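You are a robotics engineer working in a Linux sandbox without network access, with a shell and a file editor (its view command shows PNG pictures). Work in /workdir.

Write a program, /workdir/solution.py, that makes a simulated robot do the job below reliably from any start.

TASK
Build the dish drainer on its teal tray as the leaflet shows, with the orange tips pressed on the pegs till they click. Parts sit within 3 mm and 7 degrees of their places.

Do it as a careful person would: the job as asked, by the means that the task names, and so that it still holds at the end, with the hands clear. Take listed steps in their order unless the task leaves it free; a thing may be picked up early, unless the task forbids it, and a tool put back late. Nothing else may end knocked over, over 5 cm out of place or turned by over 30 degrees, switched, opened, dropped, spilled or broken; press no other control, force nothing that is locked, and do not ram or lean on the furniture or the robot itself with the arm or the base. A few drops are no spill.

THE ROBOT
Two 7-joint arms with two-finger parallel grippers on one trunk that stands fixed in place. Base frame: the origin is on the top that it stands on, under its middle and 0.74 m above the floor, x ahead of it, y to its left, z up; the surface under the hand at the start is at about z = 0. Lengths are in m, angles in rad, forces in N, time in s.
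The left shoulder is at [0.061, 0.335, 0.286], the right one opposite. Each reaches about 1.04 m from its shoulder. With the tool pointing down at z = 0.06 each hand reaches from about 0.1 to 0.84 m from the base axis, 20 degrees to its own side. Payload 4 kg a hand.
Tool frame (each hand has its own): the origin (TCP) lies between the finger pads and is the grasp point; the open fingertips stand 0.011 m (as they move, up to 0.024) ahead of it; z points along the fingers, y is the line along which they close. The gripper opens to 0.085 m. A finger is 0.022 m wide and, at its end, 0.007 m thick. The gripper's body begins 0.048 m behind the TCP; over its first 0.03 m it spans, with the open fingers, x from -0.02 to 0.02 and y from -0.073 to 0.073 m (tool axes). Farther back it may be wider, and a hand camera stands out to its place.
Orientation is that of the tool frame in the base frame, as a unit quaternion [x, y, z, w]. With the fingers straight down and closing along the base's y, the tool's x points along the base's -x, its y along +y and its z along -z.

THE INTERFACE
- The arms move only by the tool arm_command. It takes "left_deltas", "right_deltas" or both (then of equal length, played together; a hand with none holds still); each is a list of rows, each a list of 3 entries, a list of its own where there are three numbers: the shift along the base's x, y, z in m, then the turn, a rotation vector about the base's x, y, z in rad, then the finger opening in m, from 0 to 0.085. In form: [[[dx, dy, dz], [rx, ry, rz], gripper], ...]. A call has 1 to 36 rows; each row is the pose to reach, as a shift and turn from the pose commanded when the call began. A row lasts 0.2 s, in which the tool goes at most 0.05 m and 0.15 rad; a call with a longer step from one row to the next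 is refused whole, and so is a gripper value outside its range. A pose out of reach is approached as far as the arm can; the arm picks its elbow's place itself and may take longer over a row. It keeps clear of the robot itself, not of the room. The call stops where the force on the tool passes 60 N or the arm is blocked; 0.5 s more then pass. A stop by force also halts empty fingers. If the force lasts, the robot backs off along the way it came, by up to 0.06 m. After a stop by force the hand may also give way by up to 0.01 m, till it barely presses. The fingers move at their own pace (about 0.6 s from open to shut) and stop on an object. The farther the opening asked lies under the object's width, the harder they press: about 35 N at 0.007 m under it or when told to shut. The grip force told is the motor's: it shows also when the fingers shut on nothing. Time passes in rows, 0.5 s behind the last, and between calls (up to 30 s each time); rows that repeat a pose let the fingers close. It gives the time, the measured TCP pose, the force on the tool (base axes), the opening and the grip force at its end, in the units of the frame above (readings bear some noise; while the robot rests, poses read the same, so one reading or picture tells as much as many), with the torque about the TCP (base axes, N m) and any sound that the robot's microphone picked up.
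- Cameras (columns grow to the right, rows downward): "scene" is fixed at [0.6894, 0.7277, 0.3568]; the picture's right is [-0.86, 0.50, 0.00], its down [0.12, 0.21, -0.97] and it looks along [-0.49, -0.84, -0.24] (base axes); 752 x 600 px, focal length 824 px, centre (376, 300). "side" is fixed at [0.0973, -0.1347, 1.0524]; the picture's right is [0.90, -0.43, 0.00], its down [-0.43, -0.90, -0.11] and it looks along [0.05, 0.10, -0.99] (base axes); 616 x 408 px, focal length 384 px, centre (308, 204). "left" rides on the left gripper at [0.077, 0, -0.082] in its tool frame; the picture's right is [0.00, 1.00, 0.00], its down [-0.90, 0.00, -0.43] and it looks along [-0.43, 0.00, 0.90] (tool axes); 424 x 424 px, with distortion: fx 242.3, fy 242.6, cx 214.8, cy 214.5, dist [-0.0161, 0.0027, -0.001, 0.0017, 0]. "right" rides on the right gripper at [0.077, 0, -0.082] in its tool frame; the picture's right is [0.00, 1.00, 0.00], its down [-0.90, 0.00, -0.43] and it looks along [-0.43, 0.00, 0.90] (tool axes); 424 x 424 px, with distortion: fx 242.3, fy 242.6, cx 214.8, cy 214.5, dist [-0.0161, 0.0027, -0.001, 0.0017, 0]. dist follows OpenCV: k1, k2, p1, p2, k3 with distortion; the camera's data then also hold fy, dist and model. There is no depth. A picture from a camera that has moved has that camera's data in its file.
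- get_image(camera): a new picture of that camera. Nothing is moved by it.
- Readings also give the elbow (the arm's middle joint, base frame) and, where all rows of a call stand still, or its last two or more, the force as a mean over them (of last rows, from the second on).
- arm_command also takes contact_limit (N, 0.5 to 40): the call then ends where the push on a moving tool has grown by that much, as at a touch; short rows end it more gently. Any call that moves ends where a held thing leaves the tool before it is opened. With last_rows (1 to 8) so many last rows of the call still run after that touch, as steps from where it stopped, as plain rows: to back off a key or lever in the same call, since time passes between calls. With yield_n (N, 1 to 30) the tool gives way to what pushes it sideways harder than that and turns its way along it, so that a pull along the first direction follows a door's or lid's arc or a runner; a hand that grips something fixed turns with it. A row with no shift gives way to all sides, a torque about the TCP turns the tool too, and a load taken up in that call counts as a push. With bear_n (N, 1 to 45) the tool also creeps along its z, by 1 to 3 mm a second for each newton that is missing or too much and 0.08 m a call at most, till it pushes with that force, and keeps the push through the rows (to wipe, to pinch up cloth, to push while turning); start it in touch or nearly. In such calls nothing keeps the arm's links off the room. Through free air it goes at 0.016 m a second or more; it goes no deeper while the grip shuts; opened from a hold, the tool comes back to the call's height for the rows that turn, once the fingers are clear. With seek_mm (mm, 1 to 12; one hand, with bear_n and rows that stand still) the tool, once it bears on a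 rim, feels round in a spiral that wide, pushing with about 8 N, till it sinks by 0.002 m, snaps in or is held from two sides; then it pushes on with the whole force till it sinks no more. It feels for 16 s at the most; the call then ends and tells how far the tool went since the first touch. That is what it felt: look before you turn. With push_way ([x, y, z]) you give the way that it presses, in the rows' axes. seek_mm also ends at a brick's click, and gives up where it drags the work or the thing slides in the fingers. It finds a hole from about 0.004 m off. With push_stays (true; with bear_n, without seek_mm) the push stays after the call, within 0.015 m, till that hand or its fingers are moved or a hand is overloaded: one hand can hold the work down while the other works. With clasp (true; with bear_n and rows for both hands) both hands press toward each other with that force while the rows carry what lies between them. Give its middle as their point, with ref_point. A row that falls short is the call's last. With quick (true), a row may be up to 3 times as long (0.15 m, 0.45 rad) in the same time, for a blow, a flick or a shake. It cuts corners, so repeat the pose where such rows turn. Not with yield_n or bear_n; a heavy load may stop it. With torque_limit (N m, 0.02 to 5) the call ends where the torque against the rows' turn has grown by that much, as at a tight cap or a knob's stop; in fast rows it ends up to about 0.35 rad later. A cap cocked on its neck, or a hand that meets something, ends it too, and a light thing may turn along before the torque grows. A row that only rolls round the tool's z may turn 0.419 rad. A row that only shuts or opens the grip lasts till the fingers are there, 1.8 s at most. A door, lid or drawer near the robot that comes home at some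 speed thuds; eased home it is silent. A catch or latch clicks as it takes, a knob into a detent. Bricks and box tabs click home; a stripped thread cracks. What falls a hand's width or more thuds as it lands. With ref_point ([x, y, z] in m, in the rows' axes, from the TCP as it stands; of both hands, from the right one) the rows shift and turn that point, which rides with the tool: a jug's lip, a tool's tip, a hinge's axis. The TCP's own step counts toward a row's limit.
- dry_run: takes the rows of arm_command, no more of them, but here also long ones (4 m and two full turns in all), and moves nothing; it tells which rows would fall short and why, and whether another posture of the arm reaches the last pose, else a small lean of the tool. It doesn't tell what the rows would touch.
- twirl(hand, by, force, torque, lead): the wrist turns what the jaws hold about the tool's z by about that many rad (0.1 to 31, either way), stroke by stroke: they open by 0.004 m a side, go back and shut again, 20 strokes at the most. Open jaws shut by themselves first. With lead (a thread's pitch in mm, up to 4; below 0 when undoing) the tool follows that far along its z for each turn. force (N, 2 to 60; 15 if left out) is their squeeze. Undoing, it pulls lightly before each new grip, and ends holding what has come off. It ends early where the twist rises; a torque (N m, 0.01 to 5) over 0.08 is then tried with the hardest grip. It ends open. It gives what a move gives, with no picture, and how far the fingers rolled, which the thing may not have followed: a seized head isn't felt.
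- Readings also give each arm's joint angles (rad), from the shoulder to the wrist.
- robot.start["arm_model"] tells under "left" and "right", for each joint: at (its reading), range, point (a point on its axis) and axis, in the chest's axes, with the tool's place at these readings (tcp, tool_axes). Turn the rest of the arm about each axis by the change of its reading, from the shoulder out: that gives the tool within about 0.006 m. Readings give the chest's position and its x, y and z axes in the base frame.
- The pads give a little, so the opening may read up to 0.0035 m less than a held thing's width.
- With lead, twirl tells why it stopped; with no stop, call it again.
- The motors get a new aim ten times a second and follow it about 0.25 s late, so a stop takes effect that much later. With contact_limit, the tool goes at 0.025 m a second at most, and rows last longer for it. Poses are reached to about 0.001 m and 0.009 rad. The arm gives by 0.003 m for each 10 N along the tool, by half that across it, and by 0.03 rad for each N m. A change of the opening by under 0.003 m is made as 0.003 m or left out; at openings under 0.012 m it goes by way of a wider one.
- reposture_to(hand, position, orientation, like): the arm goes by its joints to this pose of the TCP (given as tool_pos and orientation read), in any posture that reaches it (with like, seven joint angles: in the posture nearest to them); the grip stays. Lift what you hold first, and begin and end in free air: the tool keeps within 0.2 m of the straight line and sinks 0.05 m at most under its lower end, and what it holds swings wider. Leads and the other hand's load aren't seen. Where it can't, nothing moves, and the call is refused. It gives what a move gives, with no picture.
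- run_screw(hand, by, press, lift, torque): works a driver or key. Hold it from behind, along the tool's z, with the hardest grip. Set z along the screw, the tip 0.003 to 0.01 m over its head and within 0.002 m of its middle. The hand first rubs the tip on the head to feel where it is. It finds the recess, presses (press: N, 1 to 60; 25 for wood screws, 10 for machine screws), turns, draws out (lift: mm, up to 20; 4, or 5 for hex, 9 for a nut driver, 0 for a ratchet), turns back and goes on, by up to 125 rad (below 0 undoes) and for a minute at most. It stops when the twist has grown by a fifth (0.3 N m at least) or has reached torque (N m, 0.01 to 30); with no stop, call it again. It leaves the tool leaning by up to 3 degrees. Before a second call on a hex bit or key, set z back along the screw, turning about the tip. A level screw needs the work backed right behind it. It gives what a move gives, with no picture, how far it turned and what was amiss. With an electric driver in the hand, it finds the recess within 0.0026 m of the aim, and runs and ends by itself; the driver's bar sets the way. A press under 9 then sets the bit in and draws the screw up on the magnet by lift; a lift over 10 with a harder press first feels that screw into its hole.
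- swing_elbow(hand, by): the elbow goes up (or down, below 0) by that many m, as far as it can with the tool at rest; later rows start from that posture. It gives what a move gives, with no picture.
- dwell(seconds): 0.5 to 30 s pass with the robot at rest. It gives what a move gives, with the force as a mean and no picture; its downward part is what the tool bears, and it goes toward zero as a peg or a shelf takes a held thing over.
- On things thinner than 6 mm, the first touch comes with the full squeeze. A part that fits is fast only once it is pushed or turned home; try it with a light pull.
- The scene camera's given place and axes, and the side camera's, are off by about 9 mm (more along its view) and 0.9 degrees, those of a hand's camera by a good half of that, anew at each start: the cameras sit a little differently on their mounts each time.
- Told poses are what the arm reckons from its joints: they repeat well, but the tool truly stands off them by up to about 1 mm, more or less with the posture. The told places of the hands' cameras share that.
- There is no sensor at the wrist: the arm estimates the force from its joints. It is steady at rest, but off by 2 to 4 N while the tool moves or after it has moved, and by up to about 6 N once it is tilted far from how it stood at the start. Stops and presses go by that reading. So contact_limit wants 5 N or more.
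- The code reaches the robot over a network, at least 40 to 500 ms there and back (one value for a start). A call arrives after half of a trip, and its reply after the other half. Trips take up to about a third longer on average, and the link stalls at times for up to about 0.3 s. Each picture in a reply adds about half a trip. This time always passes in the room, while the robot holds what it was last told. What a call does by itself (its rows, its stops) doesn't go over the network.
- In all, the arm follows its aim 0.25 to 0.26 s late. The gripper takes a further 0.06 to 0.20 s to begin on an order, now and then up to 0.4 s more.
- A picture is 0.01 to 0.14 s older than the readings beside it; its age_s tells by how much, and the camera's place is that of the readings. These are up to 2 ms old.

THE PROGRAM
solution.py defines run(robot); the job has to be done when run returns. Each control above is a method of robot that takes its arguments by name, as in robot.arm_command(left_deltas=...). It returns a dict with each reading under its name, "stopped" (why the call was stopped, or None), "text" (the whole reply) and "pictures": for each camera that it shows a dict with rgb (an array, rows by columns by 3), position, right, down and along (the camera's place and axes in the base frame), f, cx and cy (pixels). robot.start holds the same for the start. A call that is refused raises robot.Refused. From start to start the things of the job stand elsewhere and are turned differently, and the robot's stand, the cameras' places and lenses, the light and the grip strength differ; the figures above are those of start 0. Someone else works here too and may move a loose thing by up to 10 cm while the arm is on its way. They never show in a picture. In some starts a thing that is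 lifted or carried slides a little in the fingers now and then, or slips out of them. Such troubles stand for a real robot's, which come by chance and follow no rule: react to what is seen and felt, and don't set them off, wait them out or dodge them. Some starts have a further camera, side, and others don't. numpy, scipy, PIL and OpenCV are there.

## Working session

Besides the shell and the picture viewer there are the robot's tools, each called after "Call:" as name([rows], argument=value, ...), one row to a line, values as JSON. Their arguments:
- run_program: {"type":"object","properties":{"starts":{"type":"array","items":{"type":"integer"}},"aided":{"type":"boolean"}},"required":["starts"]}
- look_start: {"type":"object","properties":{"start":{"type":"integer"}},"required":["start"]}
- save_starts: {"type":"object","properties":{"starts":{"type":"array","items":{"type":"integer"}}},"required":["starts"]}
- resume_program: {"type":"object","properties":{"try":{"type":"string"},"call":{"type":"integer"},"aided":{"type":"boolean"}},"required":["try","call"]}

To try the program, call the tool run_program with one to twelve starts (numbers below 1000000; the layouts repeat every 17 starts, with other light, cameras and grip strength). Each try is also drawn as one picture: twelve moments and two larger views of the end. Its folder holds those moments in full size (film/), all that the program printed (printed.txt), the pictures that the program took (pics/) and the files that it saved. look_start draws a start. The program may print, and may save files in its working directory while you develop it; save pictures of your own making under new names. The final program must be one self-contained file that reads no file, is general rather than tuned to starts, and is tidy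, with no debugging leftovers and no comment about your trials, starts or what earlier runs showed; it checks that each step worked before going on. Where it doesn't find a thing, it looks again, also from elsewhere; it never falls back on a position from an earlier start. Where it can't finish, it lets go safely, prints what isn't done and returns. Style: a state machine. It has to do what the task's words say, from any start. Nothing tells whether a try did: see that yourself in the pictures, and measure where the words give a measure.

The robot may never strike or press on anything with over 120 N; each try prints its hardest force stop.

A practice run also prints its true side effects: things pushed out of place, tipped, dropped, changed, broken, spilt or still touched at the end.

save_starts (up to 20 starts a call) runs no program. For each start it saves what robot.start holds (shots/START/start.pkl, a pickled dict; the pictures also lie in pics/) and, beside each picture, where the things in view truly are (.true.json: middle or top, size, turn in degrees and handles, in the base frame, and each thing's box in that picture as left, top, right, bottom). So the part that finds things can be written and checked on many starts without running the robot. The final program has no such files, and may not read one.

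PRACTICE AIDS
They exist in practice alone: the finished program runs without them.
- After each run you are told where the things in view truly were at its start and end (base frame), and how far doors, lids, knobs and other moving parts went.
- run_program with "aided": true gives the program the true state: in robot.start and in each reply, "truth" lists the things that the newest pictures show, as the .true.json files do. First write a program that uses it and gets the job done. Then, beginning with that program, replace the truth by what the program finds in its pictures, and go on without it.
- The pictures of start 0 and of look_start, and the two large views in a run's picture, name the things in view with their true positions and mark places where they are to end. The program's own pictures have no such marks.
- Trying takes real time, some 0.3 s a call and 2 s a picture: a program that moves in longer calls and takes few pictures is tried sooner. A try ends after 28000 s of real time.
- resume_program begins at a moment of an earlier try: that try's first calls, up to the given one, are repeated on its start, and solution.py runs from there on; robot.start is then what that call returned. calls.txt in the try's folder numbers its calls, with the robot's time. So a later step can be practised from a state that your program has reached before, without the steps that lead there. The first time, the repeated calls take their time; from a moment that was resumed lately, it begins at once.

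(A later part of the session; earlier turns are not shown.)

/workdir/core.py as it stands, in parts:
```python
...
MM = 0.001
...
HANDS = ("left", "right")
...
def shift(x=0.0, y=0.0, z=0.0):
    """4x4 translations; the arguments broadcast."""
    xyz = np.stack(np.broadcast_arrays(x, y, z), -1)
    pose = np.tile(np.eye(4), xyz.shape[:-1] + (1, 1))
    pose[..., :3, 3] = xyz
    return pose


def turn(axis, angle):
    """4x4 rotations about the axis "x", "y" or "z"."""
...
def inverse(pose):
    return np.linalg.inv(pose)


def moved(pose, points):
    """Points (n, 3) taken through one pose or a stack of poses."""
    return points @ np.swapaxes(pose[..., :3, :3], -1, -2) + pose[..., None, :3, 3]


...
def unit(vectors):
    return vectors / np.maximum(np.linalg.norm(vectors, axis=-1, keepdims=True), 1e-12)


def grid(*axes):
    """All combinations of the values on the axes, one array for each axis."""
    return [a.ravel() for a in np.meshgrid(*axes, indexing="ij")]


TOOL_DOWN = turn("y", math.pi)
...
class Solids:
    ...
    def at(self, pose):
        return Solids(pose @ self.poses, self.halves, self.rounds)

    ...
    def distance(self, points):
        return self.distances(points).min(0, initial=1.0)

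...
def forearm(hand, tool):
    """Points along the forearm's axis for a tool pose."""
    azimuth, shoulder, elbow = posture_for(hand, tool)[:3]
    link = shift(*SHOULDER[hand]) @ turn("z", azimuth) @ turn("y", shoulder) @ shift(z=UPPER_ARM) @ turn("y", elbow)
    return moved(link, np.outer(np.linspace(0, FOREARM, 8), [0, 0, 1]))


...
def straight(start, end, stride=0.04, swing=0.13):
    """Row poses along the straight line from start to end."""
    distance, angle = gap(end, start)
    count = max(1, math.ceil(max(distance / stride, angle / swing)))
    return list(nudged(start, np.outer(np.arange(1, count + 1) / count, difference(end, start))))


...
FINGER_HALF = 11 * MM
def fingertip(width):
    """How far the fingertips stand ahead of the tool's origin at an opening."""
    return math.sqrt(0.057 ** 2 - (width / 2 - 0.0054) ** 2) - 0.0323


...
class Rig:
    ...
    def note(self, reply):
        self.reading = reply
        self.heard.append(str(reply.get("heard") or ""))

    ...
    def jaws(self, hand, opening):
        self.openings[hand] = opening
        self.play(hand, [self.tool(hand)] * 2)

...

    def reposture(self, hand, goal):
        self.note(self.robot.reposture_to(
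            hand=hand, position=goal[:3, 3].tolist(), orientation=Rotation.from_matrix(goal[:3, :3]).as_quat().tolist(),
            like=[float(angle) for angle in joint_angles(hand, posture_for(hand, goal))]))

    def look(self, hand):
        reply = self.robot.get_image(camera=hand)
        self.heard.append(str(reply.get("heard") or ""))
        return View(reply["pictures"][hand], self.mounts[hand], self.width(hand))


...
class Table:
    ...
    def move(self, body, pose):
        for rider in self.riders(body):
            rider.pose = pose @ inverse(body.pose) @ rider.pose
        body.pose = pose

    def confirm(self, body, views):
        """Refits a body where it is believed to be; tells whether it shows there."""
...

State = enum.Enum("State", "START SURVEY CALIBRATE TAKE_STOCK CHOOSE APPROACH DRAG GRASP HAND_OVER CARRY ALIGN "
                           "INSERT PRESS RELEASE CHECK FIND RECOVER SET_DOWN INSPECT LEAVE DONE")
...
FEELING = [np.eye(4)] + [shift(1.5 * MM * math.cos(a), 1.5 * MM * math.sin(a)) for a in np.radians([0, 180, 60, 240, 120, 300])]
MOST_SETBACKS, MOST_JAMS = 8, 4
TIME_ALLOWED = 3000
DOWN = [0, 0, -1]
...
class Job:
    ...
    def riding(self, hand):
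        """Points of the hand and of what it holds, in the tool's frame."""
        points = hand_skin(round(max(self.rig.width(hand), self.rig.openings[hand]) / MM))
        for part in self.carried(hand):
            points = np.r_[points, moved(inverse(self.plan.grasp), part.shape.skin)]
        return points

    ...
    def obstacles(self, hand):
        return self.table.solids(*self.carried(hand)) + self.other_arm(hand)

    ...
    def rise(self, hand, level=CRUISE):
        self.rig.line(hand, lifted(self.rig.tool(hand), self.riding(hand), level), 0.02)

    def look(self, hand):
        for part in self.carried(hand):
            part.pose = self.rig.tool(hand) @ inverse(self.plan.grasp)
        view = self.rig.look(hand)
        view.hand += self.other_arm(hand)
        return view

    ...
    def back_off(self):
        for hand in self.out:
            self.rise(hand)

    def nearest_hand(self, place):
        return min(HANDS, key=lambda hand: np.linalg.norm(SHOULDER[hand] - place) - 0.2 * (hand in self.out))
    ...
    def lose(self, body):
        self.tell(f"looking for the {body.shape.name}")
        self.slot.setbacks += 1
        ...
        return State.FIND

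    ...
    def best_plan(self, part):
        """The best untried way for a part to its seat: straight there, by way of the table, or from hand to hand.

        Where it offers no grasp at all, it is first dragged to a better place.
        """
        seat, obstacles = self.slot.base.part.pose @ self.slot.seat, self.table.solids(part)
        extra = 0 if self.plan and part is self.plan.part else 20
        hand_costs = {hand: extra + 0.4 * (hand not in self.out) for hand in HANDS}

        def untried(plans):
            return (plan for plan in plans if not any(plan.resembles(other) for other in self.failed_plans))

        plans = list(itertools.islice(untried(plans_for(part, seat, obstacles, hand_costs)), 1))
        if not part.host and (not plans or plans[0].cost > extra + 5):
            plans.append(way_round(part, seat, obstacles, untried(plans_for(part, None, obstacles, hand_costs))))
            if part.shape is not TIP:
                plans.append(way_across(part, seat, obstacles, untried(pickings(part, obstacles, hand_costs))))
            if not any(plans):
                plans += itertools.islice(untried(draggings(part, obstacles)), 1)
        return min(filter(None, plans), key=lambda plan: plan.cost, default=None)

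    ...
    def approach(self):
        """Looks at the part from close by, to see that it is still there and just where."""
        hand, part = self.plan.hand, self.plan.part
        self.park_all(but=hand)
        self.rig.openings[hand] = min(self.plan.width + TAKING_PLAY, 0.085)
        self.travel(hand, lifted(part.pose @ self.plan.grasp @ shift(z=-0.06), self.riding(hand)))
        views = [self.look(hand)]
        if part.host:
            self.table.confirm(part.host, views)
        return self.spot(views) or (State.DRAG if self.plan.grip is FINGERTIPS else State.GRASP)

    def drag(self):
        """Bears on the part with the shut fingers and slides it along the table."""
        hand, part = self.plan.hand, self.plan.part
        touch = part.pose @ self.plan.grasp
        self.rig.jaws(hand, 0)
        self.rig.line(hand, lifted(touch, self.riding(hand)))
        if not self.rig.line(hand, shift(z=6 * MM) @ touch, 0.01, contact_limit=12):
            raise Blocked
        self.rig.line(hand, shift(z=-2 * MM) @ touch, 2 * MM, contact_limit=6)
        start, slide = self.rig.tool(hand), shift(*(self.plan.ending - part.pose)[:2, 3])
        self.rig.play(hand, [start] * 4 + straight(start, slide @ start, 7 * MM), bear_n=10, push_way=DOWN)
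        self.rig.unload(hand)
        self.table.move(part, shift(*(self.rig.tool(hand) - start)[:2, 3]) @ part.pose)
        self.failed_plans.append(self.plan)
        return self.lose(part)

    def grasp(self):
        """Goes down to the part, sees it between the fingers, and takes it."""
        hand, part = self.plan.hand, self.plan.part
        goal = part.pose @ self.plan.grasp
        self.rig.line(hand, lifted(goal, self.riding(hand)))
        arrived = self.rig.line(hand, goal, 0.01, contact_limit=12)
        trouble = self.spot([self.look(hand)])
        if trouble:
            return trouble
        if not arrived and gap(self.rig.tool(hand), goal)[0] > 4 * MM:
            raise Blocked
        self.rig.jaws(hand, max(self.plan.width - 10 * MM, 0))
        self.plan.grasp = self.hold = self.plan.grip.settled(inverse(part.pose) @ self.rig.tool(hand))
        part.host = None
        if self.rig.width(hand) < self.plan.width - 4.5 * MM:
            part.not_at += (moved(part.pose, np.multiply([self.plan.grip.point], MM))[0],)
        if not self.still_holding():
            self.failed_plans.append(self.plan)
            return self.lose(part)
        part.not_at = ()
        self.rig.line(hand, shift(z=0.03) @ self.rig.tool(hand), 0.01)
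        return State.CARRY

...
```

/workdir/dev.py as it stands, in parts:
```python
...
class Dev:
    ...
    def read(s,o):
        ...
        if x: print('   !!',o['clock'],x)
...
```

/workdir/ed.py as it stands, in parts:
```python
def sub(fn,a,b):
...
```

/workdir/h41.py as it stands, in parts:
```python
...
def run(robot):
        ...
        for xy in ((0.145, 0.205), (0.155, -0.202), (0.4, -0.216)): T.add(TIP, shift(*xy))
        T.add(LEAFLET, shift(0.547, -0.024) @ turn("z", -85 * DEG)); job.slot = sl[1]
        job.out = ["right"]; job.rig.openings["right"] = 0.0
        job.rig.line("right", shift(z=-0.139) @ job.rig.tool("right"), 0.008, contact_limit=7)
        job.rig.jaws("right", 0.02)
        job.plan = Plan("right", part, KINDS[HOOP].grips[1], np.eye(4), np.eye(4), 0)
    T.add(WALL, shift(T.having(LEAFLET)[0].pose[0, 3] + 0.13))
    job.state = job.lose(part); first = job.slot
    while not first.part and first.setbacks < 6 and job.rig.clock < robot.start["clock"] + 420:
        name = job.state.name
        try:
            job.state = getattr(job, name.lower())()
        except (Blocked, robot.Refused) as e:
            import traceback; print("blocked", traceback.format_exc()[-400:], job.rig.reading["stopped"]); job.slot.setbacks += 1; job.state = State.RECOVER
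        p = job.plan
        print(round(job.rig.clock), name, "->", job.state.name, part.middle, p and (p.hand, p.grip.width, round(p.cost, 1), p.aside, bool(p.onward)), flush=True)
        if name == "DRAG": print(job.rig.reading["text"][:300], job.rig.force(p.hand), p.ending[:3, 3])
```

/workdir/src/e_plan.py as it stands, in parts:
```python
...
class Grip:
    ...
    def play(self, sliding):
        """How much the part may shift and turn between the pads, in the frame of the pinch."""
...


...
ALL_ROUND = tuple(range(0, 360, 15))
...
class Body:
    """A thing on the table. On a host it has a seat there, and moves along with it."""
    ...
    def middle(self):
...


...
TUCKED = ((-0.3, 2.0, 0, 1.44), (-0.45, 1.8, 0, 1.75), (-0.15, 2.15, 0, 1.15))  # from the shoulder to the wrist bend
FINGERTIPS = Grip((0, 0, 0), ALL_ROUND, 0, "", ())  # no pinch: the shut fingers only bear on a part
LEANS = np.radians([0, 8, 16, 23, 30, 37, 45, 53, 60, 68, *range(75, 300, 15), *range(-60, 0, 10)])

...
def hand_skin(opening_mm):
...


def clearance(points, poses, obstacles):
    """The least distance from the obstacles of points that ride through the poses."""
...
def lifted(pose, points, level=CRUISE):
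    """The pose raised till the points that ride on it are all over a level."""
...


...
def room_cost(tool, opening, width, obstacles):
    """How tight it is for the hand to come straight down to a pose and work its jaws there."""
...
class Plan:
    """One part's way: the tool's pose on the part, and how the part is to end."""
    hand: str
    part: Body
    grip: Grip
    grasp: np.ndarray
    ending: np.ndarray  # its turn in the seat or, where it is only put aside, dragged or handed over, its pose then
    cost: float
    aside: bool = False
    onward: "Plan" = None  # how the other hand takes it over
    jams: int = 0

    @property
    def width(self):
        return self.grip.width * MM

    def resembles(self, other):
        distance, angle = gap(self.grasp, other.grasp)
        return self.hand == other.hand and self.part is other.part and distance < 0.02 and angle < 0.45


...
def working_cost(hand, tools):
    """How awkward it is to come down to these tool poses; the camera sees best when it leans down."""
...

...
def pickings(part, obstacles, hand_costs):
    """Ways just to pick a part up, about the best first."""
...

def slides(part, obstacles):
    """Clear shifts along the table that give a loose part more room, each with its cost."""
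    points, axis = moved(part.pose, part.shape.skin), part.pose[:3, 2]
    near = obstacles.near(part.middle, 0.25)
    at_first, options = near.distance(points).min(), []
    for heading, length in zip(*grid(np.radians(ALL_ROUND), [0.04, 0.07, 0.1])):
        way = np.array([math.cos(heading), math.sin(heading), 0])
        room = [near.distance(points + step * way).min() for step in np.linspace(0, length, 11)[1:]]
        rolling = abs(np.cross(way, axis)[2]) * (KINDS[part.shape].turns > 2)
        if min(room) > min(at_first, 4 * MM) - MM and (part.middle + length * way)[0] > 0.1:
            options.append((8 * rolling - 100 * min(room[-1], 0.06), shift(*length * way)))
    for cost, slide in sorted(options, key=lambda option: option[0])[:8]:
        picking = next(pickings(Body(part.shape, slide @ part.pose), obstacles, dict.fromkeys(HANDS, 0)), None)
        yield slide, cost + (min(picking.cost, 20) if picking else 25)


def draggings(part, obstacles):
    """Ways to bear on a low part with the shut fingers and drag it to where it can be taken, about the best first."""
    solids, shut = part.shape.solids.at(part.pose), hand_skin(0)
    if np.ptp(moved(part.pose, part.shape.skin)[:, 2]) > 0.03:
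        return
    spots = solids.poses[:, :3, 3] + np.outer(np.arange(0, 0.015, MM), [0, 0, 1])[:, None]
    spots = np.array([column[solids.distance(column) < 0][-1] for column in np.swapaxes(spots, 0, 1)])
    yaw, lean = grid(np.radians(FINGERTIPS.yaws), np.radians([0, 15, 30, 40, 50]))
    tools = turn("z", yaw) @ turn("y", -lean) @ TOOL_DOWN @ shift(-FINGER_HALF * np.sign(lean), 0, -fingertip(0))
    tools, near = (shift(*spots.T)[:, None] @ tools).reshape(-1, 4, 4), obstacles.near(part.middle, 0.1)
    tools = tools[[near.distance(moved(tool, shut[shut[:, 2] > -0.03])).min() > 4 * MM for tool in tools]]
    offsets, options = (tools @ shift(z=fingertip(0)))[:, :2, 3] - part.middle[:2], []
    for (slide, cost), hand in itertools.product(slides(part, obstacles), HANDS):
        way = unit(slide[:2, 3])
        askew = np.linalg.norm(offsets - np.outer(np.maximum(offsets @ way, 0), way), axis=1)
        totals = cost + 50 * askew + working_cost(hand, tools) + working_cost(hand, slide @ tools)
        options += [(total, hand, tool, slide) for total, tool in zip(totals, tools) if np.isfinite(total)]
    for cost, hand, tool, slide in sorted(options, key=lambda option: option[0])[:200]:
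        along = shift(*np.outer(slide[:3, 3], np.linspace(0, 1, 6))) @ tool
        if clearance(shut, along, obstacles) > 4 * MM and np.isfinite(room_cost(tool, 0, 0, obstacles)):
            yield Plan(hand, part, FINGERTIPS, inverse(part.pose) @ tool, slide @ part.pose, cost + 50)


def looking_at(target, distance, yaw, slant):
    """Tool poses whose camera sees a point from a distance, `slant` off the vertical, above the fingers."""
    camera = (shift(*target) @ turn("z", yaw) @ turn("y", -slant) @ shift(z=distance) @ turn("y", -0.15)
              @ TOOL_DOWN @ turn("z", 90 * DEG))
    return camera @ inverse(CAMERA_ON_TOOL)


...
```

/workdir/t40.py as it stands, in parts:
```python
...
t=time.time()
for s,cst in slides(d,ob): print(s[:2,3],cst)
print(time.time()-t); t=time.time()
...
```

Call:
resume_program(try="034_start237", call=155)

```text
start 237: the program ran to its end; ended at 495 s after 39 calls; force stops 0; side effects: none; picture: runs/036_start237/film.png
truly, at the start (base frame, m): drainer tray middle [0.221, 0.1, 0.017], turned 55.0 degrees; plate hoop middle [0.301, 0.439, 0.053], turned -91.0 degrees; plate hoop middle [0.3, 0.399, 0.053], turned -91.0 degrees; plate hoop middle [0.299, 0.359, 0.053], turned -91.0 degrees; plate hoop middle [0.298, 0.319, 0.053], turned -91.0 degrees; cup peg middle [0.277, -0.258, 0.061], turned -77.0 degrees; cup peg middle [0.32, -0.248, 0.061], turned -77.0 degrees; cup peg middle [0.363, -0.238, 0.061], turned -77.0 degrees; cutlery cup middle [0.424, -0.044, 0.039], turned 78.0 degrees; cup divider middle [0.408, -0.227, 0.055], turned -77.0 degrees; peg tip middle [0.442, 0.261, 0.009], turned 92.0 degrees; peg tip middle [0.479, 0.308, 0.009], turned -102.0 degrees; peg tip middle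 [0.372, -0.147, 0.009], turned 80.0 degrees; dish drainer leaflet middle [0.624, 0.103, 0.133], turned -87.0 degrees; peg block middle [0.343, -0.242, 0.014], turned -77.0 degrees; tile shard middle [0.455, -0.373, 0.007], turned -38.0 degrees
truly, at the end (base frame, m): drainer tray middle [0.221, 0.1, 0.017], turned 55.0 degrees; plate hoop middle [0.159, 0.012, 0.059], turned -125.0 degrees; plate hoop middle [0.196, 0.064, 0.059], turned -125.0 degrees; plate hoop middle [0.214, 0.09, 0.059], turned -125.0 degrees; plate hoop middle [0.178, 0.038, 0.059], turned -125.0 degrees; cup peg middle [0.277, -0.257, 0.061], turned -77.0 degrees; cup peg middle [0.32, -0.248, 0.061], turned -77.0 degrees; cup peg middle [0.363, -0.238, 0.061], turned -77.0 degrees; cutlery cup middle [0.255, 0.194, 0.053], turned 55.0 degrees; cup divider middle [0.137, 0.382, 0.004], turned -169.0 degrees; peg tip middle [0.442, 0.261, 0.009], turned 92.0 degrees; peg tip middle [0.479, 0.308, 0.009], turned -102.0 degrees; peg tip middle [0.372, -0.147, 0.009], turned 80.0 degrees; hoop block middle [0.299, 0.379, 0.013], turned -91.0 degrees; tile shard middle [0.265, -0.469, 0.007], turned -37.0 degrees; trivet frame middle [0.33, -0.64, 0.01], turned -90.0 degrees
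divider, start: looking for the divider.
383 FIND -> CHOOSE [0.132 0.353 0.005] None
383 CHOOSE -> APPROACH [0.132 0.353 0.005] ('left', 0, np.float64(70.6), False, False)
409 APPROACH -> DRAG [0.133 0.354 0.005] ('left', 0, np.float64(70.6), False, False)
divider, drag: looking for the divider.
425 DRAG -> FIND [0.158 0.447 0.005] ('left', 0, np.float64(70.6), False, False)
clock: 425.1
left_tool_pos: [0.1603, 0.4668, 0.0243]
left_orientation: [0.716, 0.549, -0.342, 0.263]
left_force: [-3.0, -3.0, 3.7]
left_wrist_torque: [-0.24, -0.13, 0.35]
left_width: 0.0
left_finger_force: 19.8
left_joint angles: [-0.908, 0.986, 0.356, 2.002, -0.368, 1.152, 0.272]
left_elbow: [0.272 [-3.  -3.   3.7] [0.15  0.495 0.004]
447 FIND -> CHOOSE [0.138 0.368 0.004] ('left', 0, np.float64(70.6), False, False)
447 CHOOSE -> APPROACH [0.138 0.368 0.004] ('left', 0, np.float64(50.1), False, False)
470 APPROACH -> DRAG [0.139 0.368 0.004] ('left', 0, np.float64(50.1), False, False)
divider, drag: looking for the divider.
487 DRAG -> FIND [0.138 0.466 0.004] ('left', 0, np.float64(50.1), False, False)
clock: 486.9
left_tool_pos: [0.1369, 0.487, 0.0244]
left_orientation: [0.64, 0.639, -0.303, 0.302]
left_force: [-1.6, -4.6, 4.1]
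left_wrist_torque: [-0.26, 0.02, 0.13]
left_width: 0.0
left_finger_force: 19.3
left_joint angles: [-0.646, 1.391, 1.189, 2.021, -0.824, 1.653, 0.927]
left_elbow: [0.3861,  [-1.6 -4.6  4.1] [0.129 0.514 0.002]
blocked se_views
    return self.look_round(hand, place, 0.39 if self.holding else 0.29, (10, 22, 34), 4)
           ~~~~~~~~~~~~~~~^^^^^^^^^^^^^^^^^^^^^^^^^^^^^^^^^^^^^^^^^^^^^^^^^^^^^^^^^^^^^^
  File "solution.py", line 1724, in look_round
    self.travel(hand, tool, lowest - 0.01)
    ~~~~~~~~~~~^^^^^^^^^^^^^^^^^^^^^^^^^^^
  File "solution.py", line 1691, in travel
    raise Blocked
<run_path>.Blocked
 stopped in row 17 (left hand): the arm was blocked (arm near the robot's body); the commanded pose is now the measured one
494 FIND -> RECOVER [0.138 0.466 0.004] ('left', 0, np.float64(50.1), False, False)
495 RECOVER -> CHOOSE [0.138 0.466 0.004] ('left', 0, np.float64(50.1), False, False)
divider, choose: looking for the divider.
495 CHOOSE -> FIND [0.138 0.466 0.004] ('left', 0, np.float64(50.1), False, False)
```

Call:
resume_program(try="034_start242", call=101)

```text
start 242: the program ran to its end; ended at 497 s after 47 calls; force stops 0; side effects: none; picture: runs/037_start242/film.png
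truly, at the start (base frame, m): drainer tray middle [0.285, -0.026, 0.017], turned 81.0 degrees; plate hoop middle [0.365, 0.373, 0.053], turned -127.0 degrees; plate hoop middle [0.341, 0.341, 0.053], turned -127.0 degrees; plate hoop middle [0.317, 0.309, 0.053], turned -127.0 degrees; plate hoop middle [0.293, 0.277, 0.053], turned -127.0 degrees; cup peg middle [0.231, -0.297, 0.061], turned -90.0 degrees; cup peg middle [0.275, -0.297, 0.061], turned -90.0 degrees; cup peg middle [0.319, -0.297, 0.061], turned -90.0 degrees; cutlery cup middle [0.137, 0.125, 0.039], turned 26.0 degrees; cup divider middle [0.365, -0.297, 0.055], turned -90.0 degrees; peg tip middle [0.145, 0.205, 0.009], turned 141.0 degrees; peg tip middle [0.155, -0.202, 0.009], turned -54.0 degrees; peg tip middle [0.4, -0.216, 0.009], turned 43.0 degrees; dish drainer leaflet middle [0.547, -0.024, 0.133], turned -85.0 degrees; tile shard middle [0.405, -0.424, 0.007], turned -38.0 degrees; peg block middle [0.299, -0.297, 0.014], turned -90.0 degrees
truly, at the end (base frame, m): drainer tray middle [0.285, -0.026, 0.017], turned 81.0 degrees; plate hoop middle [0.269, -0.133, 0.059], turned -99.0 degrees; plate hoop middle [0.341, 0.341, 0.053], turned -127.0 degrees; plate hoop middle [0.317, 0.309, 0.053], turned -127.0 degrees; plate hoop middle [0.293, 0.277, 0.053], turned -127.0 degrees; cup peg middle [0.231, -0.297, 0.061], turned -90.0 degrees; cup peg middle [0.275, -0.297, 0.061], turned -90.0 degrees; cup peg middle [0.319, -0.297, 0.061], turned -90.0 degrees; cutlery cup middle [0.137, 0.125, 0.039], turned 26.0 degrees; cup divider middle [0.365, -0.297, 0.055], turned -90.0 degrees; peg tip middle [0.145, 0.205, 0.009], turned 141.0 degrees; peg tip middle [0.155, -0.202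, 0.009], turned -54.0 degrees; peg tip middle [0.4, -0.216, 0.009], turned 43.0 degrees; peg block middle [0.299, -0.297, 0.014], turned -90.0 degrees; dish drainer leaflet middle [0.547, -0.024, 0.133], turned -85.0 degrees; tile shard middle [0.307, -0.423, 0.007], turned -120.0 degrees
hoop 1, start: looking for the hoop.
388 FIND -> CHOOSE [ 0.051 -0.229  0.006] ('right', 8, 0, False, False)
388 CHOOSE -> APPROACH [ 0.051 -0.229  0.006] ('right', 8, np.float64(7.7), False, True)
422 APPROACH -> GRASP [ 0.051 -0.229  0.006] ('right', 8, np.float64(7.7), False, True)
434 GRASP -> CARRY [ 0.05  -0.228  0.007] ('right', 8, np.float64(7.7), False, True)
434 CARRY -> HAND_OVER [ 0.05  -0.228  0.007] ('right', 8, np.float64(7.7), False, True)
465 HAND_OVER -> CARRY [0.365 0.016 0.274] ('left', 13, np.float64(1.9), False, False)
478 CARRY -> ALIGN [ 0.27  -0.132  0.185] ('left', 13, np.float64(1.9), False, False)
488 ALIGN -> INSERT [ 0.271 -0.132  0.079] ('left', 13, np.float64(1.9), False, False)
492 INSERT -> PRESS [ 0.271 -0.132  0.079] ('left', 13, np.float64(1.9), False, False)
492 PRESS -> RELEASE [ 0.271 -0.132  0.059] ('left', 13, np.float64(1.9), False, False)
496 RELEASE -> CHECK [ 0.271 -0.132  0.059] ('left', 13, np.float64(1.9), False, False)
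496 CHECK -> CHOOSE [ 0.271 -0.132  0.059] ('left', 13, np.float64(1.9), False, False)
```

```bash
cd /workdir; python - <<'E'
from ed import sub
s=open('src/e_plan.py').read()
a,b=s.index('def slides('),s.index('def looking_at(')
s=s[:a]+'''def slides(part, obstacles):
    """Clear ways along the table that give a loose part more room: direction, length and cost."""
    points, near = moved(part.pose, part.shape.skin), obstacles.near(part.middle, 0.25)
    at_first, options = near.distance(points).min(), []
    for heading in np.radians(ALL_ROUND):
        way, lengths = np.array([math.cos(heading), math.sin(heading), 0]), np.arange(0.01, 0.125, 0.01)
        room = np.array([near.distance(points + length * way).min() for length in lengths])
        clear = np.logical_and.accumulate(room > min(at_first, 4 * MM) - MM) & (part.middle[0] + lengths * way[0] > 0.1)
        costs = np.where(clear & (room > at_first + 0.01), 10 * lengths - 100 * np.minimum(room, 0.05), np.inf)
        if np.isfinite(costs.min()):
            length = lengths[np.argmin(costs)]
            there = Body(part.shape, shift(*length * way) @ part.pose)
            picking = next(pickings(there, obstacles, dict.fromkeys(HANDS, 0)), None)
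            options.append((way, length, costs.min() + (min(picking.cost, 20) if picking else 25)))
    return options


def shovings(part, obstacles):
    """Ways to set the shut fingers behind a part and push it to where it can be taken, about the best first."""
    solids, shut, options = part.shape.solids.at(part.pose), hand_skin(0), []
    yaw, lean = grid(np.radians(FINGERTIPS.yaws), np.radians([0, 15, 30, 40, 50]))
    leaning = turn("z", yaw) @ turn("y", -lean) @ TOOL_DOWN @ shift(-FINGER_HALF * np.sign(lean), 0, -fingertip(0))
    for way, length, cost in slides(part, obstacles):
        line = np.r_[part.middle[:2], 4 * MM] + np.outer(np.arange(-0.1, 0.06, MM), way)
        for spot in line[solids.distance(line) < 6 * MM][:1]:
            tools = shift(*(spot - RUN_UP * way)[:2], 1.6 * MM) @ leaning
            for hand in HANDS:
                totals = cost + working_cost(hand, tools) + working_cost(hand, shift(*(RUN_UP + length) * way) @ tools)
                options += [(totals[i], hand, tools[i], way, length) for i in np.argsort(totals)[:20] if np.isfinite(totals[i])]
    for cost, hand, tool, way, length in sorted(options, key=lambda option: option[0]):
        along = shift(*np.outer(way, np.linspace(0, RUN_UP + length, 8))) @ tool
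        if np.isfinite(room_cost(tool, 0, 0, obstacles + solids)) and clearance(shut, along, obstacles) > 4 * MM:
            yield Plan(hand, part, FINGERTIPS, inverse(part.pose) @ tool, shift(*length * way) @ part.pose, cost + 50)


'''+s[b:]
open('src/e_plan.py','w').write(s)
sub('src/e_plan.py','''  # no pinch: the shut fingers only bear on a part
''','''  # no pinch: the shut fingers only push a part
RUN_UP = 12 * MM  # they come down this far behind it
''')
sub('src/e_plan.py','put aside, dragged or','put aside, pushed or')
s=open('src/i_job.py').read()
a,b=s.index('    def drag(self)'),s.index('    def grasp(self)')
s=s[:a]+'''    def shove(self):
        """Sets the shut fingers behind the part and pushes it along the table."""
        hand, part = self.plan.hand, self.plan.part
        behind, slide = part.pose @ self.plan.grasp, (self.plan.ending - part.pose)[:2, 3]
        behind[2, 3] += 1.6 * MM - moved(behind, hand_skin(0))[:, 2].min()
        self.rig.jaws(hand, 0)
        self.rig.line(hand, lifted(behind, self.riding(hand)))
        if not self.rig.line(hand, behind, 0.01, contact_limit=12):
            raise Blocked
        self.rig.line(hand, shift(*slide + RUN_UP * unit(slide)) @ behind, 0.01, contact_limit=12)
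        self.table.move(part, shift(*(self.rig.tool(hand) - behind)[:2, 3] - RUN_UP * unit(slide)) @ part.pose)
        self.rig.line(hand, shift(*-RUN_UP / 2 * unit(slide)) @ self.rig.tool(hand))
        self.failed_plans.append(self.plan)
        return self.lose(part)

'''+s[b:]
s=s.replace('State.DRAG','State.SHOVE').replace('APPROACH DRAG','APPROACH SHOVE').replace('draggings(','shovings(').replace('it is first dragged to','it is first pushed to')
open('src/i_job.py','w').write(s)
sub('src/i_job.py','''        for hand in self.out:
            self.rise(hand)
''','''        for hand in self.out:
            self.rise(hand)
            self.rig.raise_elbow(hand)
''')
sub('src/f_rig.py','''    def reposture(self''','''    def raise_elbow(self, hand):
        """Brings an elbow that has swung aside back on top, where the routes expect it."""
        sag = forearm(hand, self.tool(hand))[0, 2] - self.reading[f"{hand}_elbow"][2]
        if sag > 0.03:
            with contextlib.suppress(self.robot.Refused):
                self.note(self.robot.swing_elbow(hand=hand, by=float(sag)))

    def reposture(self''')
E
sh build.sh; sed -i 's/draggings/shovings/g; s/for s,cst in slides(d,ob): print(s\[:2,3\],cst)/for w,l,cst in slides(d,ob): print(w,l,cst)/' t40.py; python t40.py; sed -i 's/"DRAG"/"SHOVE"/; s/\[:300\]/[:360]/; s/first.setbacks < 6/first.setbacks < 8/' h41.py; cat core.py h41.py > solution.py; python -c "import solution"
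```

```text
43 0.38150787353515625
57 0.4918098449707031
tab [[0.141 0.31  0.006]] -0.002414136926047576
None
[1. 0. 0.] 0.04 4.484465551074609
[0.966 0.259 0.   ] 0.04 3.2271733959217928
[0.866 0.5   0.   ] 0.05 2.199452712506531
[0.707 0.707 0.   ] 0.060000000000000005 1.656209509845715
[0.5   0.866 0.   ] 0.06999999999999999 0.8120755986239834
[0.259 0.966 0.   ] 0.09 0.5244921470515385
[0. 1. 0.] 0.11 0.7244921470515382
[ 0.259 -0.966  0.   ] 0.09999999999999999 9.043823067705933
[ 0.5   -0.866  0.   ] 0.08 23.092375592354287
[ 0.707 -0.707  0.   ] 0.06999999999999999 22.26685884597639
[ 0.866 -0.5    0.   ] 0.05 6.580857491565027
[ 0.966 -0.259  0.   ] 0.05 5.014086484913511
0.2969036102294922
left 60.88337579876249 [0.122 0.425 0.026] [-0.383 -0.663 -0.643] [ 0.026 -0.097] [0.113 0.417 0.002] 0.7465765476226807
left 74.93468219616877 [0.103 0.422 0.026] [-0.198 -0.74  -0.643] [ 0.04  -0.069] [0.096 0.412 0.002] 0.9271965026855469
hoop pick 6.700831713261597 drag ('right', np.float64(52.44925697176464), array([-0.014, -0.275,  0.026]), array([ 0.542, -0.542, -0.643]), array([0.049, 0.049])) 2.905411958694458
peg pick None drag None 2.0000741481781006
tip pick 3.3407252217705157 drag None 1.6216135025024414
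tip pick None drag None 1.2783691883087158
cup pick None drag ('left', np.float64(74.80577685603708), array([0.148, 0.397, 0.026]), array([-0.198, -0.74 , -0.643]), array([ 0.01 , -0.039])) 1.4757332801818848
```

```bash
cd /workdir; python - <<'E'
s=open('src/e_plan.py').read()
a,b=s.index('def shovings('),s.index('def looking_at(')
s=s[:a]+'''def shovings(part, obstacles):
    """Ways to set the shut fingers behind a part and push it to where it can be taken, about the best first."""
    solids, near, options = part.shape.solids.at(part.pose), obstacles.near(part.middle, 0.2), []
    yaw, lean = grid(np.radians(FINGERTIPS.yaws), np.radians([0, 15, 30, 40, 50]))
    leaning = turn("z", yaw) @ turn("y", -lean) @ TOOL_DOWN @ shift(-FINGER_HALF * np.sign(lean), 0, -fingertip(0))
    for (way, length, cost), beside in itertools.product(slides(part, obstacles), np.array([0, -6, 6]) * MM):
        line = np.r_[part.middle[:2], 4 * MM] + beside * np.cross(way, [0, 0, 1]) + np.outer(np.arange(-0.1, 0.06, MM), way)
        for spot, hand in itertools.product(line[solids.distance(line) < 6 * MM][:1], HANDS):
            tools = shift(*(spot - RUN_UP * way)[:2], SKIMMING) @ leaning
            totals = cost + 200 * abs(beside) + sum(working_cost(hand, shift(*far * way) @ tools) for far in (0, RUN_UP + length))
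            options += [(total, hand, tool, way, length) for total, tool in zip(totals, tools) if np.isfinite(total)]
    for cost, hand, tool, way, length in sorted(options, key=lambda option: option[0]):
        stroke = shift(*np.outer(way, np.linspace(0, RUN_UP + length, 10))) @ tool
        clear = all(near.distance(moved(pose, points)).min() > 3 * MM for points in (hand_skin(0)[::9], hand_skin(0)) for pose in stroke)
        if clear and np.isfinite(room_cost(tool, 0, 0, obstacles + solids) + room_cost(stroke[-1], 0, 0, obstacles)):
            yield Plan(hand, part, FINGERTIPS, inverse(part.pose) @ tool, shift(*length * way) @ part.pose, cost + 50)


'''+s[b:]
s=s.replace('''RUN_UP = 12 * MM  # they come down this far behind it''','''RUN_UP, SKIMMING = 12 * MM, 1.6 * MM  # they come down this far behind it, and stay this high over the table''')
open('src/e_plan.py','w').write(s)
from ed import sub
sub('src/i_job.py','+= 1.6 * MM - moved','+= SKIMMING - moved')
E
sh build.sh; python t40.py | tail -9; cat core.py h41.py > solution.py; python -c "import solution"
```

```text
0.32253360748291016
left 54.225813393066915 [0.145 0.299 0.026] [-0.383 -0.663 -0.643] [0.   0.11] [0.136 0.291 0.002] 0.40534424781799316
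left 60.88337579876249 [0.122 0.425 0.026] [-0.383 -0.663 -0.643] [ 0.026 -0.097] [0.113 0.417 0.002] 0.4603722095489502
left 61.93370505526118 [0.128 0.426 0.026] [-0.383 -0.663 -0.643] [ 0.026 -0.097] [0.119 0.418 0.002] 0.5120446681976318
hoop pick 6.700831713261597 drag ('right', np.float64(52.44925697176464), array([-0.014, -0.275,  0.026]), array([ 0.542, -0.542, -0.643]), array([0.049, 0.049])) 3.0890486240386963
peg pick None drag None 1.4752705097198486
tip pick 3.3407252217705157 drag None 1.0809688568115234
tip pick None drag None 0.6506712436676025
cup pick None drag ('left', np.float64(51.40091044259778), array([0.115, 0.265, 0.026]), array([ 0.   ,  0.766, -0.643]), array([0.021, 0.021])) 0.6149349212646484
```

Call:
resume_program(try="034_start237", call=155)

```text
start 237: the program ran to its end; ended at 673 s after 110 calls; force stops 0; side effects: none; picture: runs/038_start237/film.png
truly, at the start (base frame, m): drainer tray middle [0.221, 0.1, 0.017], turned 55.0 degrees; plate hoop middle [0.301, 0.439, 0.053], turned -91.0 degrees; plate hoop middle [0.3, 0.399, 0.053], turned -91.0 degrees; plate hoop middle [0.299, 0.359, 0.053], turned -91.0 degrees; plate hoop middle [0.298, 0.319, 0.053], turned -91.0 degrees; cup peg middle [0.277, -0.258, 0.061], turned -77.0 degrees; cup peg middle [0.32, -0.248, 0.061], turned -77.0 degrees; cup peg middle [0.363, -0.238, 0.061], turned -77.0 degrees; cutlery cup middle [0.424, -0.044, 0.039], turned 78.0 degrees; cup divider middle [0.408, -0.227, 0.055], turned -77.0 degrees; peg tip middle [0.442, 0.261, 0.009], turned 92.0 degrees; peg tip middle [0.479, 0.308, 0.009], turned -102.0 degrees; peg tip middle [0.372, -0.147, 0.009], turned 80.0 degrees; dish drainer leaflet middle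 [0.624, 0.103, 0.133], turned -87.0 degrees; peg block middle [0.343, -0.242, 0.014], turned -77.0 degrees; tile shard middle [0.455, -0.373, 0.007], turned -38.0 degrees
truly, at the end (base frame, m): drainer tray middle [0.221, 0.1, 0.017], turned 55.0 degrees; plate hoop middle [0.159, 0.012, 0.059], turned -125.0 degrees; plate hoop middle [0.196, 0.064, 0.059], turned -125.0 degrees; plate hoop middle [0.214, 0.09, 0.059], turned -125.0 degrees; plate hoop middle [0.178, 0.038, 0.059], turned -125.0 degrees; cup peg middle [0.277, -0.257, 0.061], turned -77.0 degrees; cup peg middle [0.32, -0.248, 0.061], turned -77.0 degrees; cup peg middle [0.363, -0.238, 0.061], turned -77.0 degrees; cutlery cup middle [0.256, 0.194, 0.053], turned 55.0 degrees; cup divider middle [0.256, 0.194, 0.065], turned 55.0 degrees; peg tip middle [0.442, 0.261, 0.009], turned 92.0 degrees; peg tip middle [0.479, 0.308, 0.009], turned -102.0 degrees; peg tip middle [0.372, -0.147, 0.009], turned 80.0 degrees; hoop block middle [0.299, 0.379, 0.013], turned -91.0 degrees; dish drainer leaflet middle [0.624, 0.103, 0.133], turned -87.0 degrees
, True, False)
454 APPROACH -> GRASP [0.14  0.331 0.006] ('left', 28, np.float64(17.4), True, False)
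divider, grasp: looking for the divider.
462 GRASP -> FIND [0.14  0.331 0.006] ('left', 28, np.float64(17.4), True, False)
476 FIND -> CHOOSE [0.139 0.33  0.005] ('left', 28, np.float64(17.4), True, False)
divider, choose: looking for the divider.
476 CHOOSE -> FIND [0.139 0.33  0.005] ('left', 28, np.float64(17.4), True, False)
502 FIND -> CHOOSE [0.14  0.33  0.006] ('left', 28, np.float64(17.4), True, False)
502 CHOOSE -> APPROACH [0.14  0.33  0.006] ('left', 28, np.float64(17.3), True, False)
522 APPROACH -> GRASP [0.14  0.33  0.006] ('left', 28, np.float64(17.3), True, False)
divider, grasp: looking for the divider.
530 GRASP -> FIND [0.14  0.33  0.006] ('left', 28, np.float64(17.3), True, False)
544 FIND -> CHOOSE [0.14  0.33  0.006] ('left', 28, np.float64(17.3), True, False)
544 CHOOSE -> APPROACH [0.14  0.33  0.006] ('left', 0, np.float64(75.3), False, False)
564 APPROACH -> SHOVE [0.14  0.334 0.006] ('left', 0, np.float64(75.3), False, False)
divider, shove: looking for the divider.
579 SHOVE -> FIND [0.158 0.261 0.006] ('left', 0, np.float64(75.3), False, False)
clock: 579.2
left_tool_pos: [0.1483, 0.3276, 0.0301]
left_orientation: [0.785, 0.453, -0.365, 0.215]
left_force: [-1.9, -0.6, -2.2]
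left_wrist_torque: [-0.18, -0.03, 0.12]
left_width: 0.0
left_finger_force: 20.4
left_joint angles: [-0.686, 0.925, 0.134, 2.37, -0.422, 0.773, 0.216]
left_elbow: [0.317, 0.5479, 0.5381]
right_tool_pos: [0.2403, -0.5595, 0.3506]
 [-1.9 -0.6 -2.2] [0.154 0.299 0.006]
595 FIND -> CHOOSE [0.144 0.308 0.004] ('left', 0, np.float64(75.3), False, False)
595 CHOOSE -> APPROACH [0.144 0.308 0.004] ('right', 28, np.float64(18.7), False, False)
630 APPROACH -> GRASP [0.144 0.309 0.004] ('right', 28, np.float64(18.7), False, False)
642 GRASP -> CARRY [0.144 0.31  0.004] ('right', 28, np.float64(18.7), False, False)
divider, carry: the part has slid in the fingers.
653 CARRY -> ALIGN [0.253 0.198 0.186] ('right', 28, np.float64(18.7), False, False)
662 ALIGN -> INSERT [0.256 0.195 0.143] ('right', 28, np.float64(18.7), False, False)
670 INSERT -> PRESS [0.256 0.195 0.143] ('right', 28, np.float64(18.7), False, False)
670 PRESS -> RELEASE [0.256 0.195 0.143] ('right', 28, np.float64(18.7), False, False)
673 RELEASE -> CHECK [0.256 0.195 0.143] ('right', 28, np.float64(18.7), False, False)
673 CHECK -> CHOOSE [0.256 0.195 0.065] ('right', 28, np.float64(18.7), False, False)
```

```bash
cd /workdir; head -30 runs/038_start237/printed.txt; python - <<'E'
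import glob, cv2, numpy as np
fs=sorted(glob.glob('runs/038_start237/pics/*left.png')); print([f[-12:-9] for f in fs])
sel=fs[4:16]
ims=[cv2.putText(cv2.imread(f),f[-12:-9],(5,25),0,0.8,(0,0,255),2) for f in sel]
cv2.imwrite('v/e237.png', np.vstack([np.hstack(ims[i:i+4]) for i in (0,4,8)]))
E
```

```text
divider, start: looking for the divider.
383 FIND -> CHOOSE [0.133 0.352 0.004] None
383 CHOOSE -> APPROACH [0.133 0.352 0.004] ('left', 0, np.float64(61.0), False, False)
407 APPROACH -> SHOVE [0.133 0.351 0.004] ('left', 0, np.float64(61.0), False, False)
divider, shove: looking for the divider.
421 SHOVE -> FIND [0.147 0.302 0.004] ('left', 0, np.float64(61.0), False, False)
clock: 421.3
left_tool_pos: [0.1367, 0.3661, 0.0285]
left_orientation: [0.785, 0.454, -0.365, 0.214]
left_force: [0.4, -3.5, 6.8]
left_wrist_torque: [-0.19, 0.03, 0.14]
left_width: 0.0
left_finger_force: 15.0
left_joint angles: [-0.723, 0.93, 0.236, 2.306, -0.356, 0.846, 0.274]
left_elbow: [0.3099, 0.5581, 0.536]
right_tool_pos: [0.2403, -0.5595, 0.3505]
rig [ 0.4 -3.5  6.8] [0.15  0.301 0.002]
436 FIND -> CHOOSE [0.139 0.33  0.006] ('left', 0, np.float64(61.0), False, False)
436 CHOOSE -> APPROACH [0.139 0.33  0.006] ('left', 28, np.float64(17.4), True, False)
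454 APPROACH -> GRASP [0.14  0.331 0.006] ('left', 28, np.float64(17.4), True, False)
divider, grasp: looking for the divider.
462 GRASP -> FIND [0.14  0.331 0.006] ('left', 28, np.float64(17.4), True, False)
476 FIND -> CHOOSE [0.139 0.33  0.005] ('left', 28, np.float64(17.4), True, False)
divider, choose: looking for the divider.
476 CHOOSE -> FIND [0.139 0.33  0.005] ('left', 28, np.float64(17.4), True, False)
502 FIND -> CHOOSE [0.14  0.33  0.006] ('left', 28, np.float64(17.4), True, False)
502 CHOOSE -> APPROACH [0.14  0.33  0.006] ('left', 28, np.float64(17.3), True, False)
522 APPROACH -> GRASP [0.14  0.33  0.006] ('left', 28, np.float64(17.3), True, False)
divider, grasp: looking for the divider.
530 GRASP -> FIND [0.14  0.33  0.006] ('left', 28, np.float64(17.3), True, False)
['187', '189', '191', '194', '198', '207', '209', '211', '213', '216', '219', '222', '224', '226', '228', '232', '234', '236', '238', '241', '244', '247', '249', '251', '253', '256', '264', '266', '268', '271', '289', '292', '295', '299', '305']
```

View /workdir/v/e237.png

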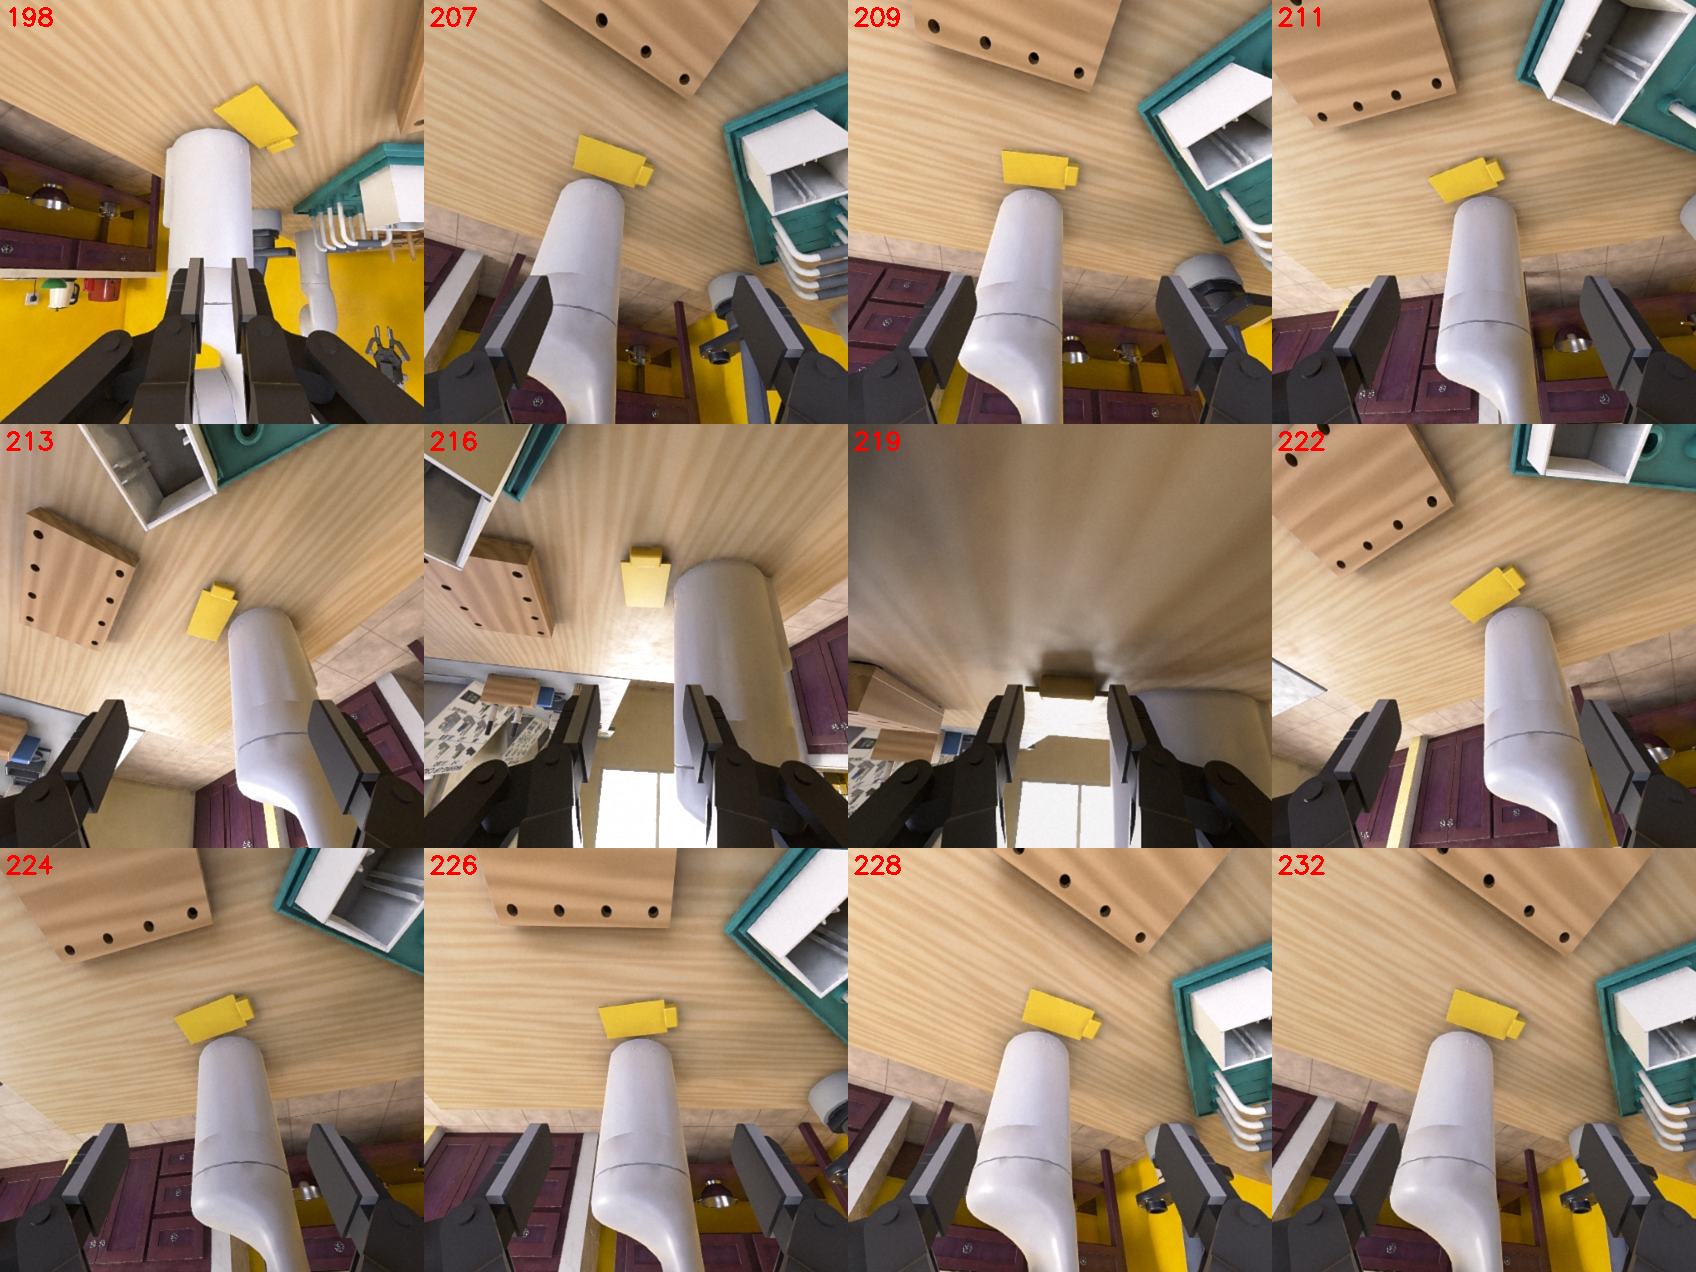

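```bash
cd /workdir; cp -r src src_038; python - <<'E'
from ed import sub
s=open('src/i_job.py').read()
a,b=s.index('    def shove(self)'),s.index('    def grasp(self)')
s=s[:a]+'''    def shove(self):
        """Sets the shut fingers lightly on the table behind the part, and pushes it along."""
        hand, part = self.plan.hand, self.plan.part
        behind, slide = part.pose @ self.plan.grasp, (self.plan.ending - part.pose)[:2, 3]
        run_up = RUN_UP * unit(slide)
        self.rig.jaws(hand, 0)
        self.rig.line(hand, lifted(behind, self.riding(hand)))
        if not self.rig.line(hand, shift(z=2 * MM) @ behind, 0.01, contact_limit=12):
            raise Blocked
        self.rig.line(hand, shift(z=-3 * MM) @ behind, 2 * MM, contact_limit=6)
        start = self.rig.tool(hand)
        self.rig.play(hand, [start] * 3 + straight(start, shift(*slide + run_up) @ start, 8 * MM), bear_n=8, push_way=DOWN)
        self.table.move(part, shift(*(self.rig.tool(hand) - start)[:2, 3] - run_up) @ part.pose)
        self.rig.line(hand, shift(*-run_up / 2, 4 * MM) @ self.rig.tool(hand))
        self.failed_plans.append(self.plan)
        return self.lose(part)

'''+s[b:]
open('src/i_job.py','w').write(s)
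sub('src/e_plan.py','''RUN_UP, SKIMMING = 12 * MM, 1.6 * MM  # they come down this far behind it, and stay this high over the table''','''RUN_UP = 12 * MM  # they come down this far behind it''')
sub('src/e_plan.py',', SKIMMING) @',', 1.6 * MM) @')
sub('src/i_job.py','''        trouble = self.spot([self.look(hand)])
        if trouble:
            return trouble
        if not arrived''','''        views, edge_on = [self.look(hand)], goal[2, 2] > -0.7
        trouble = (not edge_on or self.table.confirm(part, views)) and self.spot(views)
        if trouble:
            return trouble
        if not arrived''')
sub('src/i_job.py','''sees it between the fingers, and takes it."""''','''sees it between the fingers unless it shows only edge-on, and takes it."""''')
sub('src/i_job.py','MOST_SETBACKS, MOST_JAMS = 8, 4','MOST_SETBACKS, MOST_JAMS = 10, 4')
E
sh build.sh; python lint.py; sed -i 's/+ 420/+ 200/' h41.py; cat core.py h41.py > solution.py; python -c "import solution"; awk 'length>135' core.py | wc -l
```

```text
unused def __add__
undefined top x
undefined top y
undefined top flip
undefined top z
undefined top axis
undefined top degrees
undefined top yaw
undefined top a
lint done
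2
```

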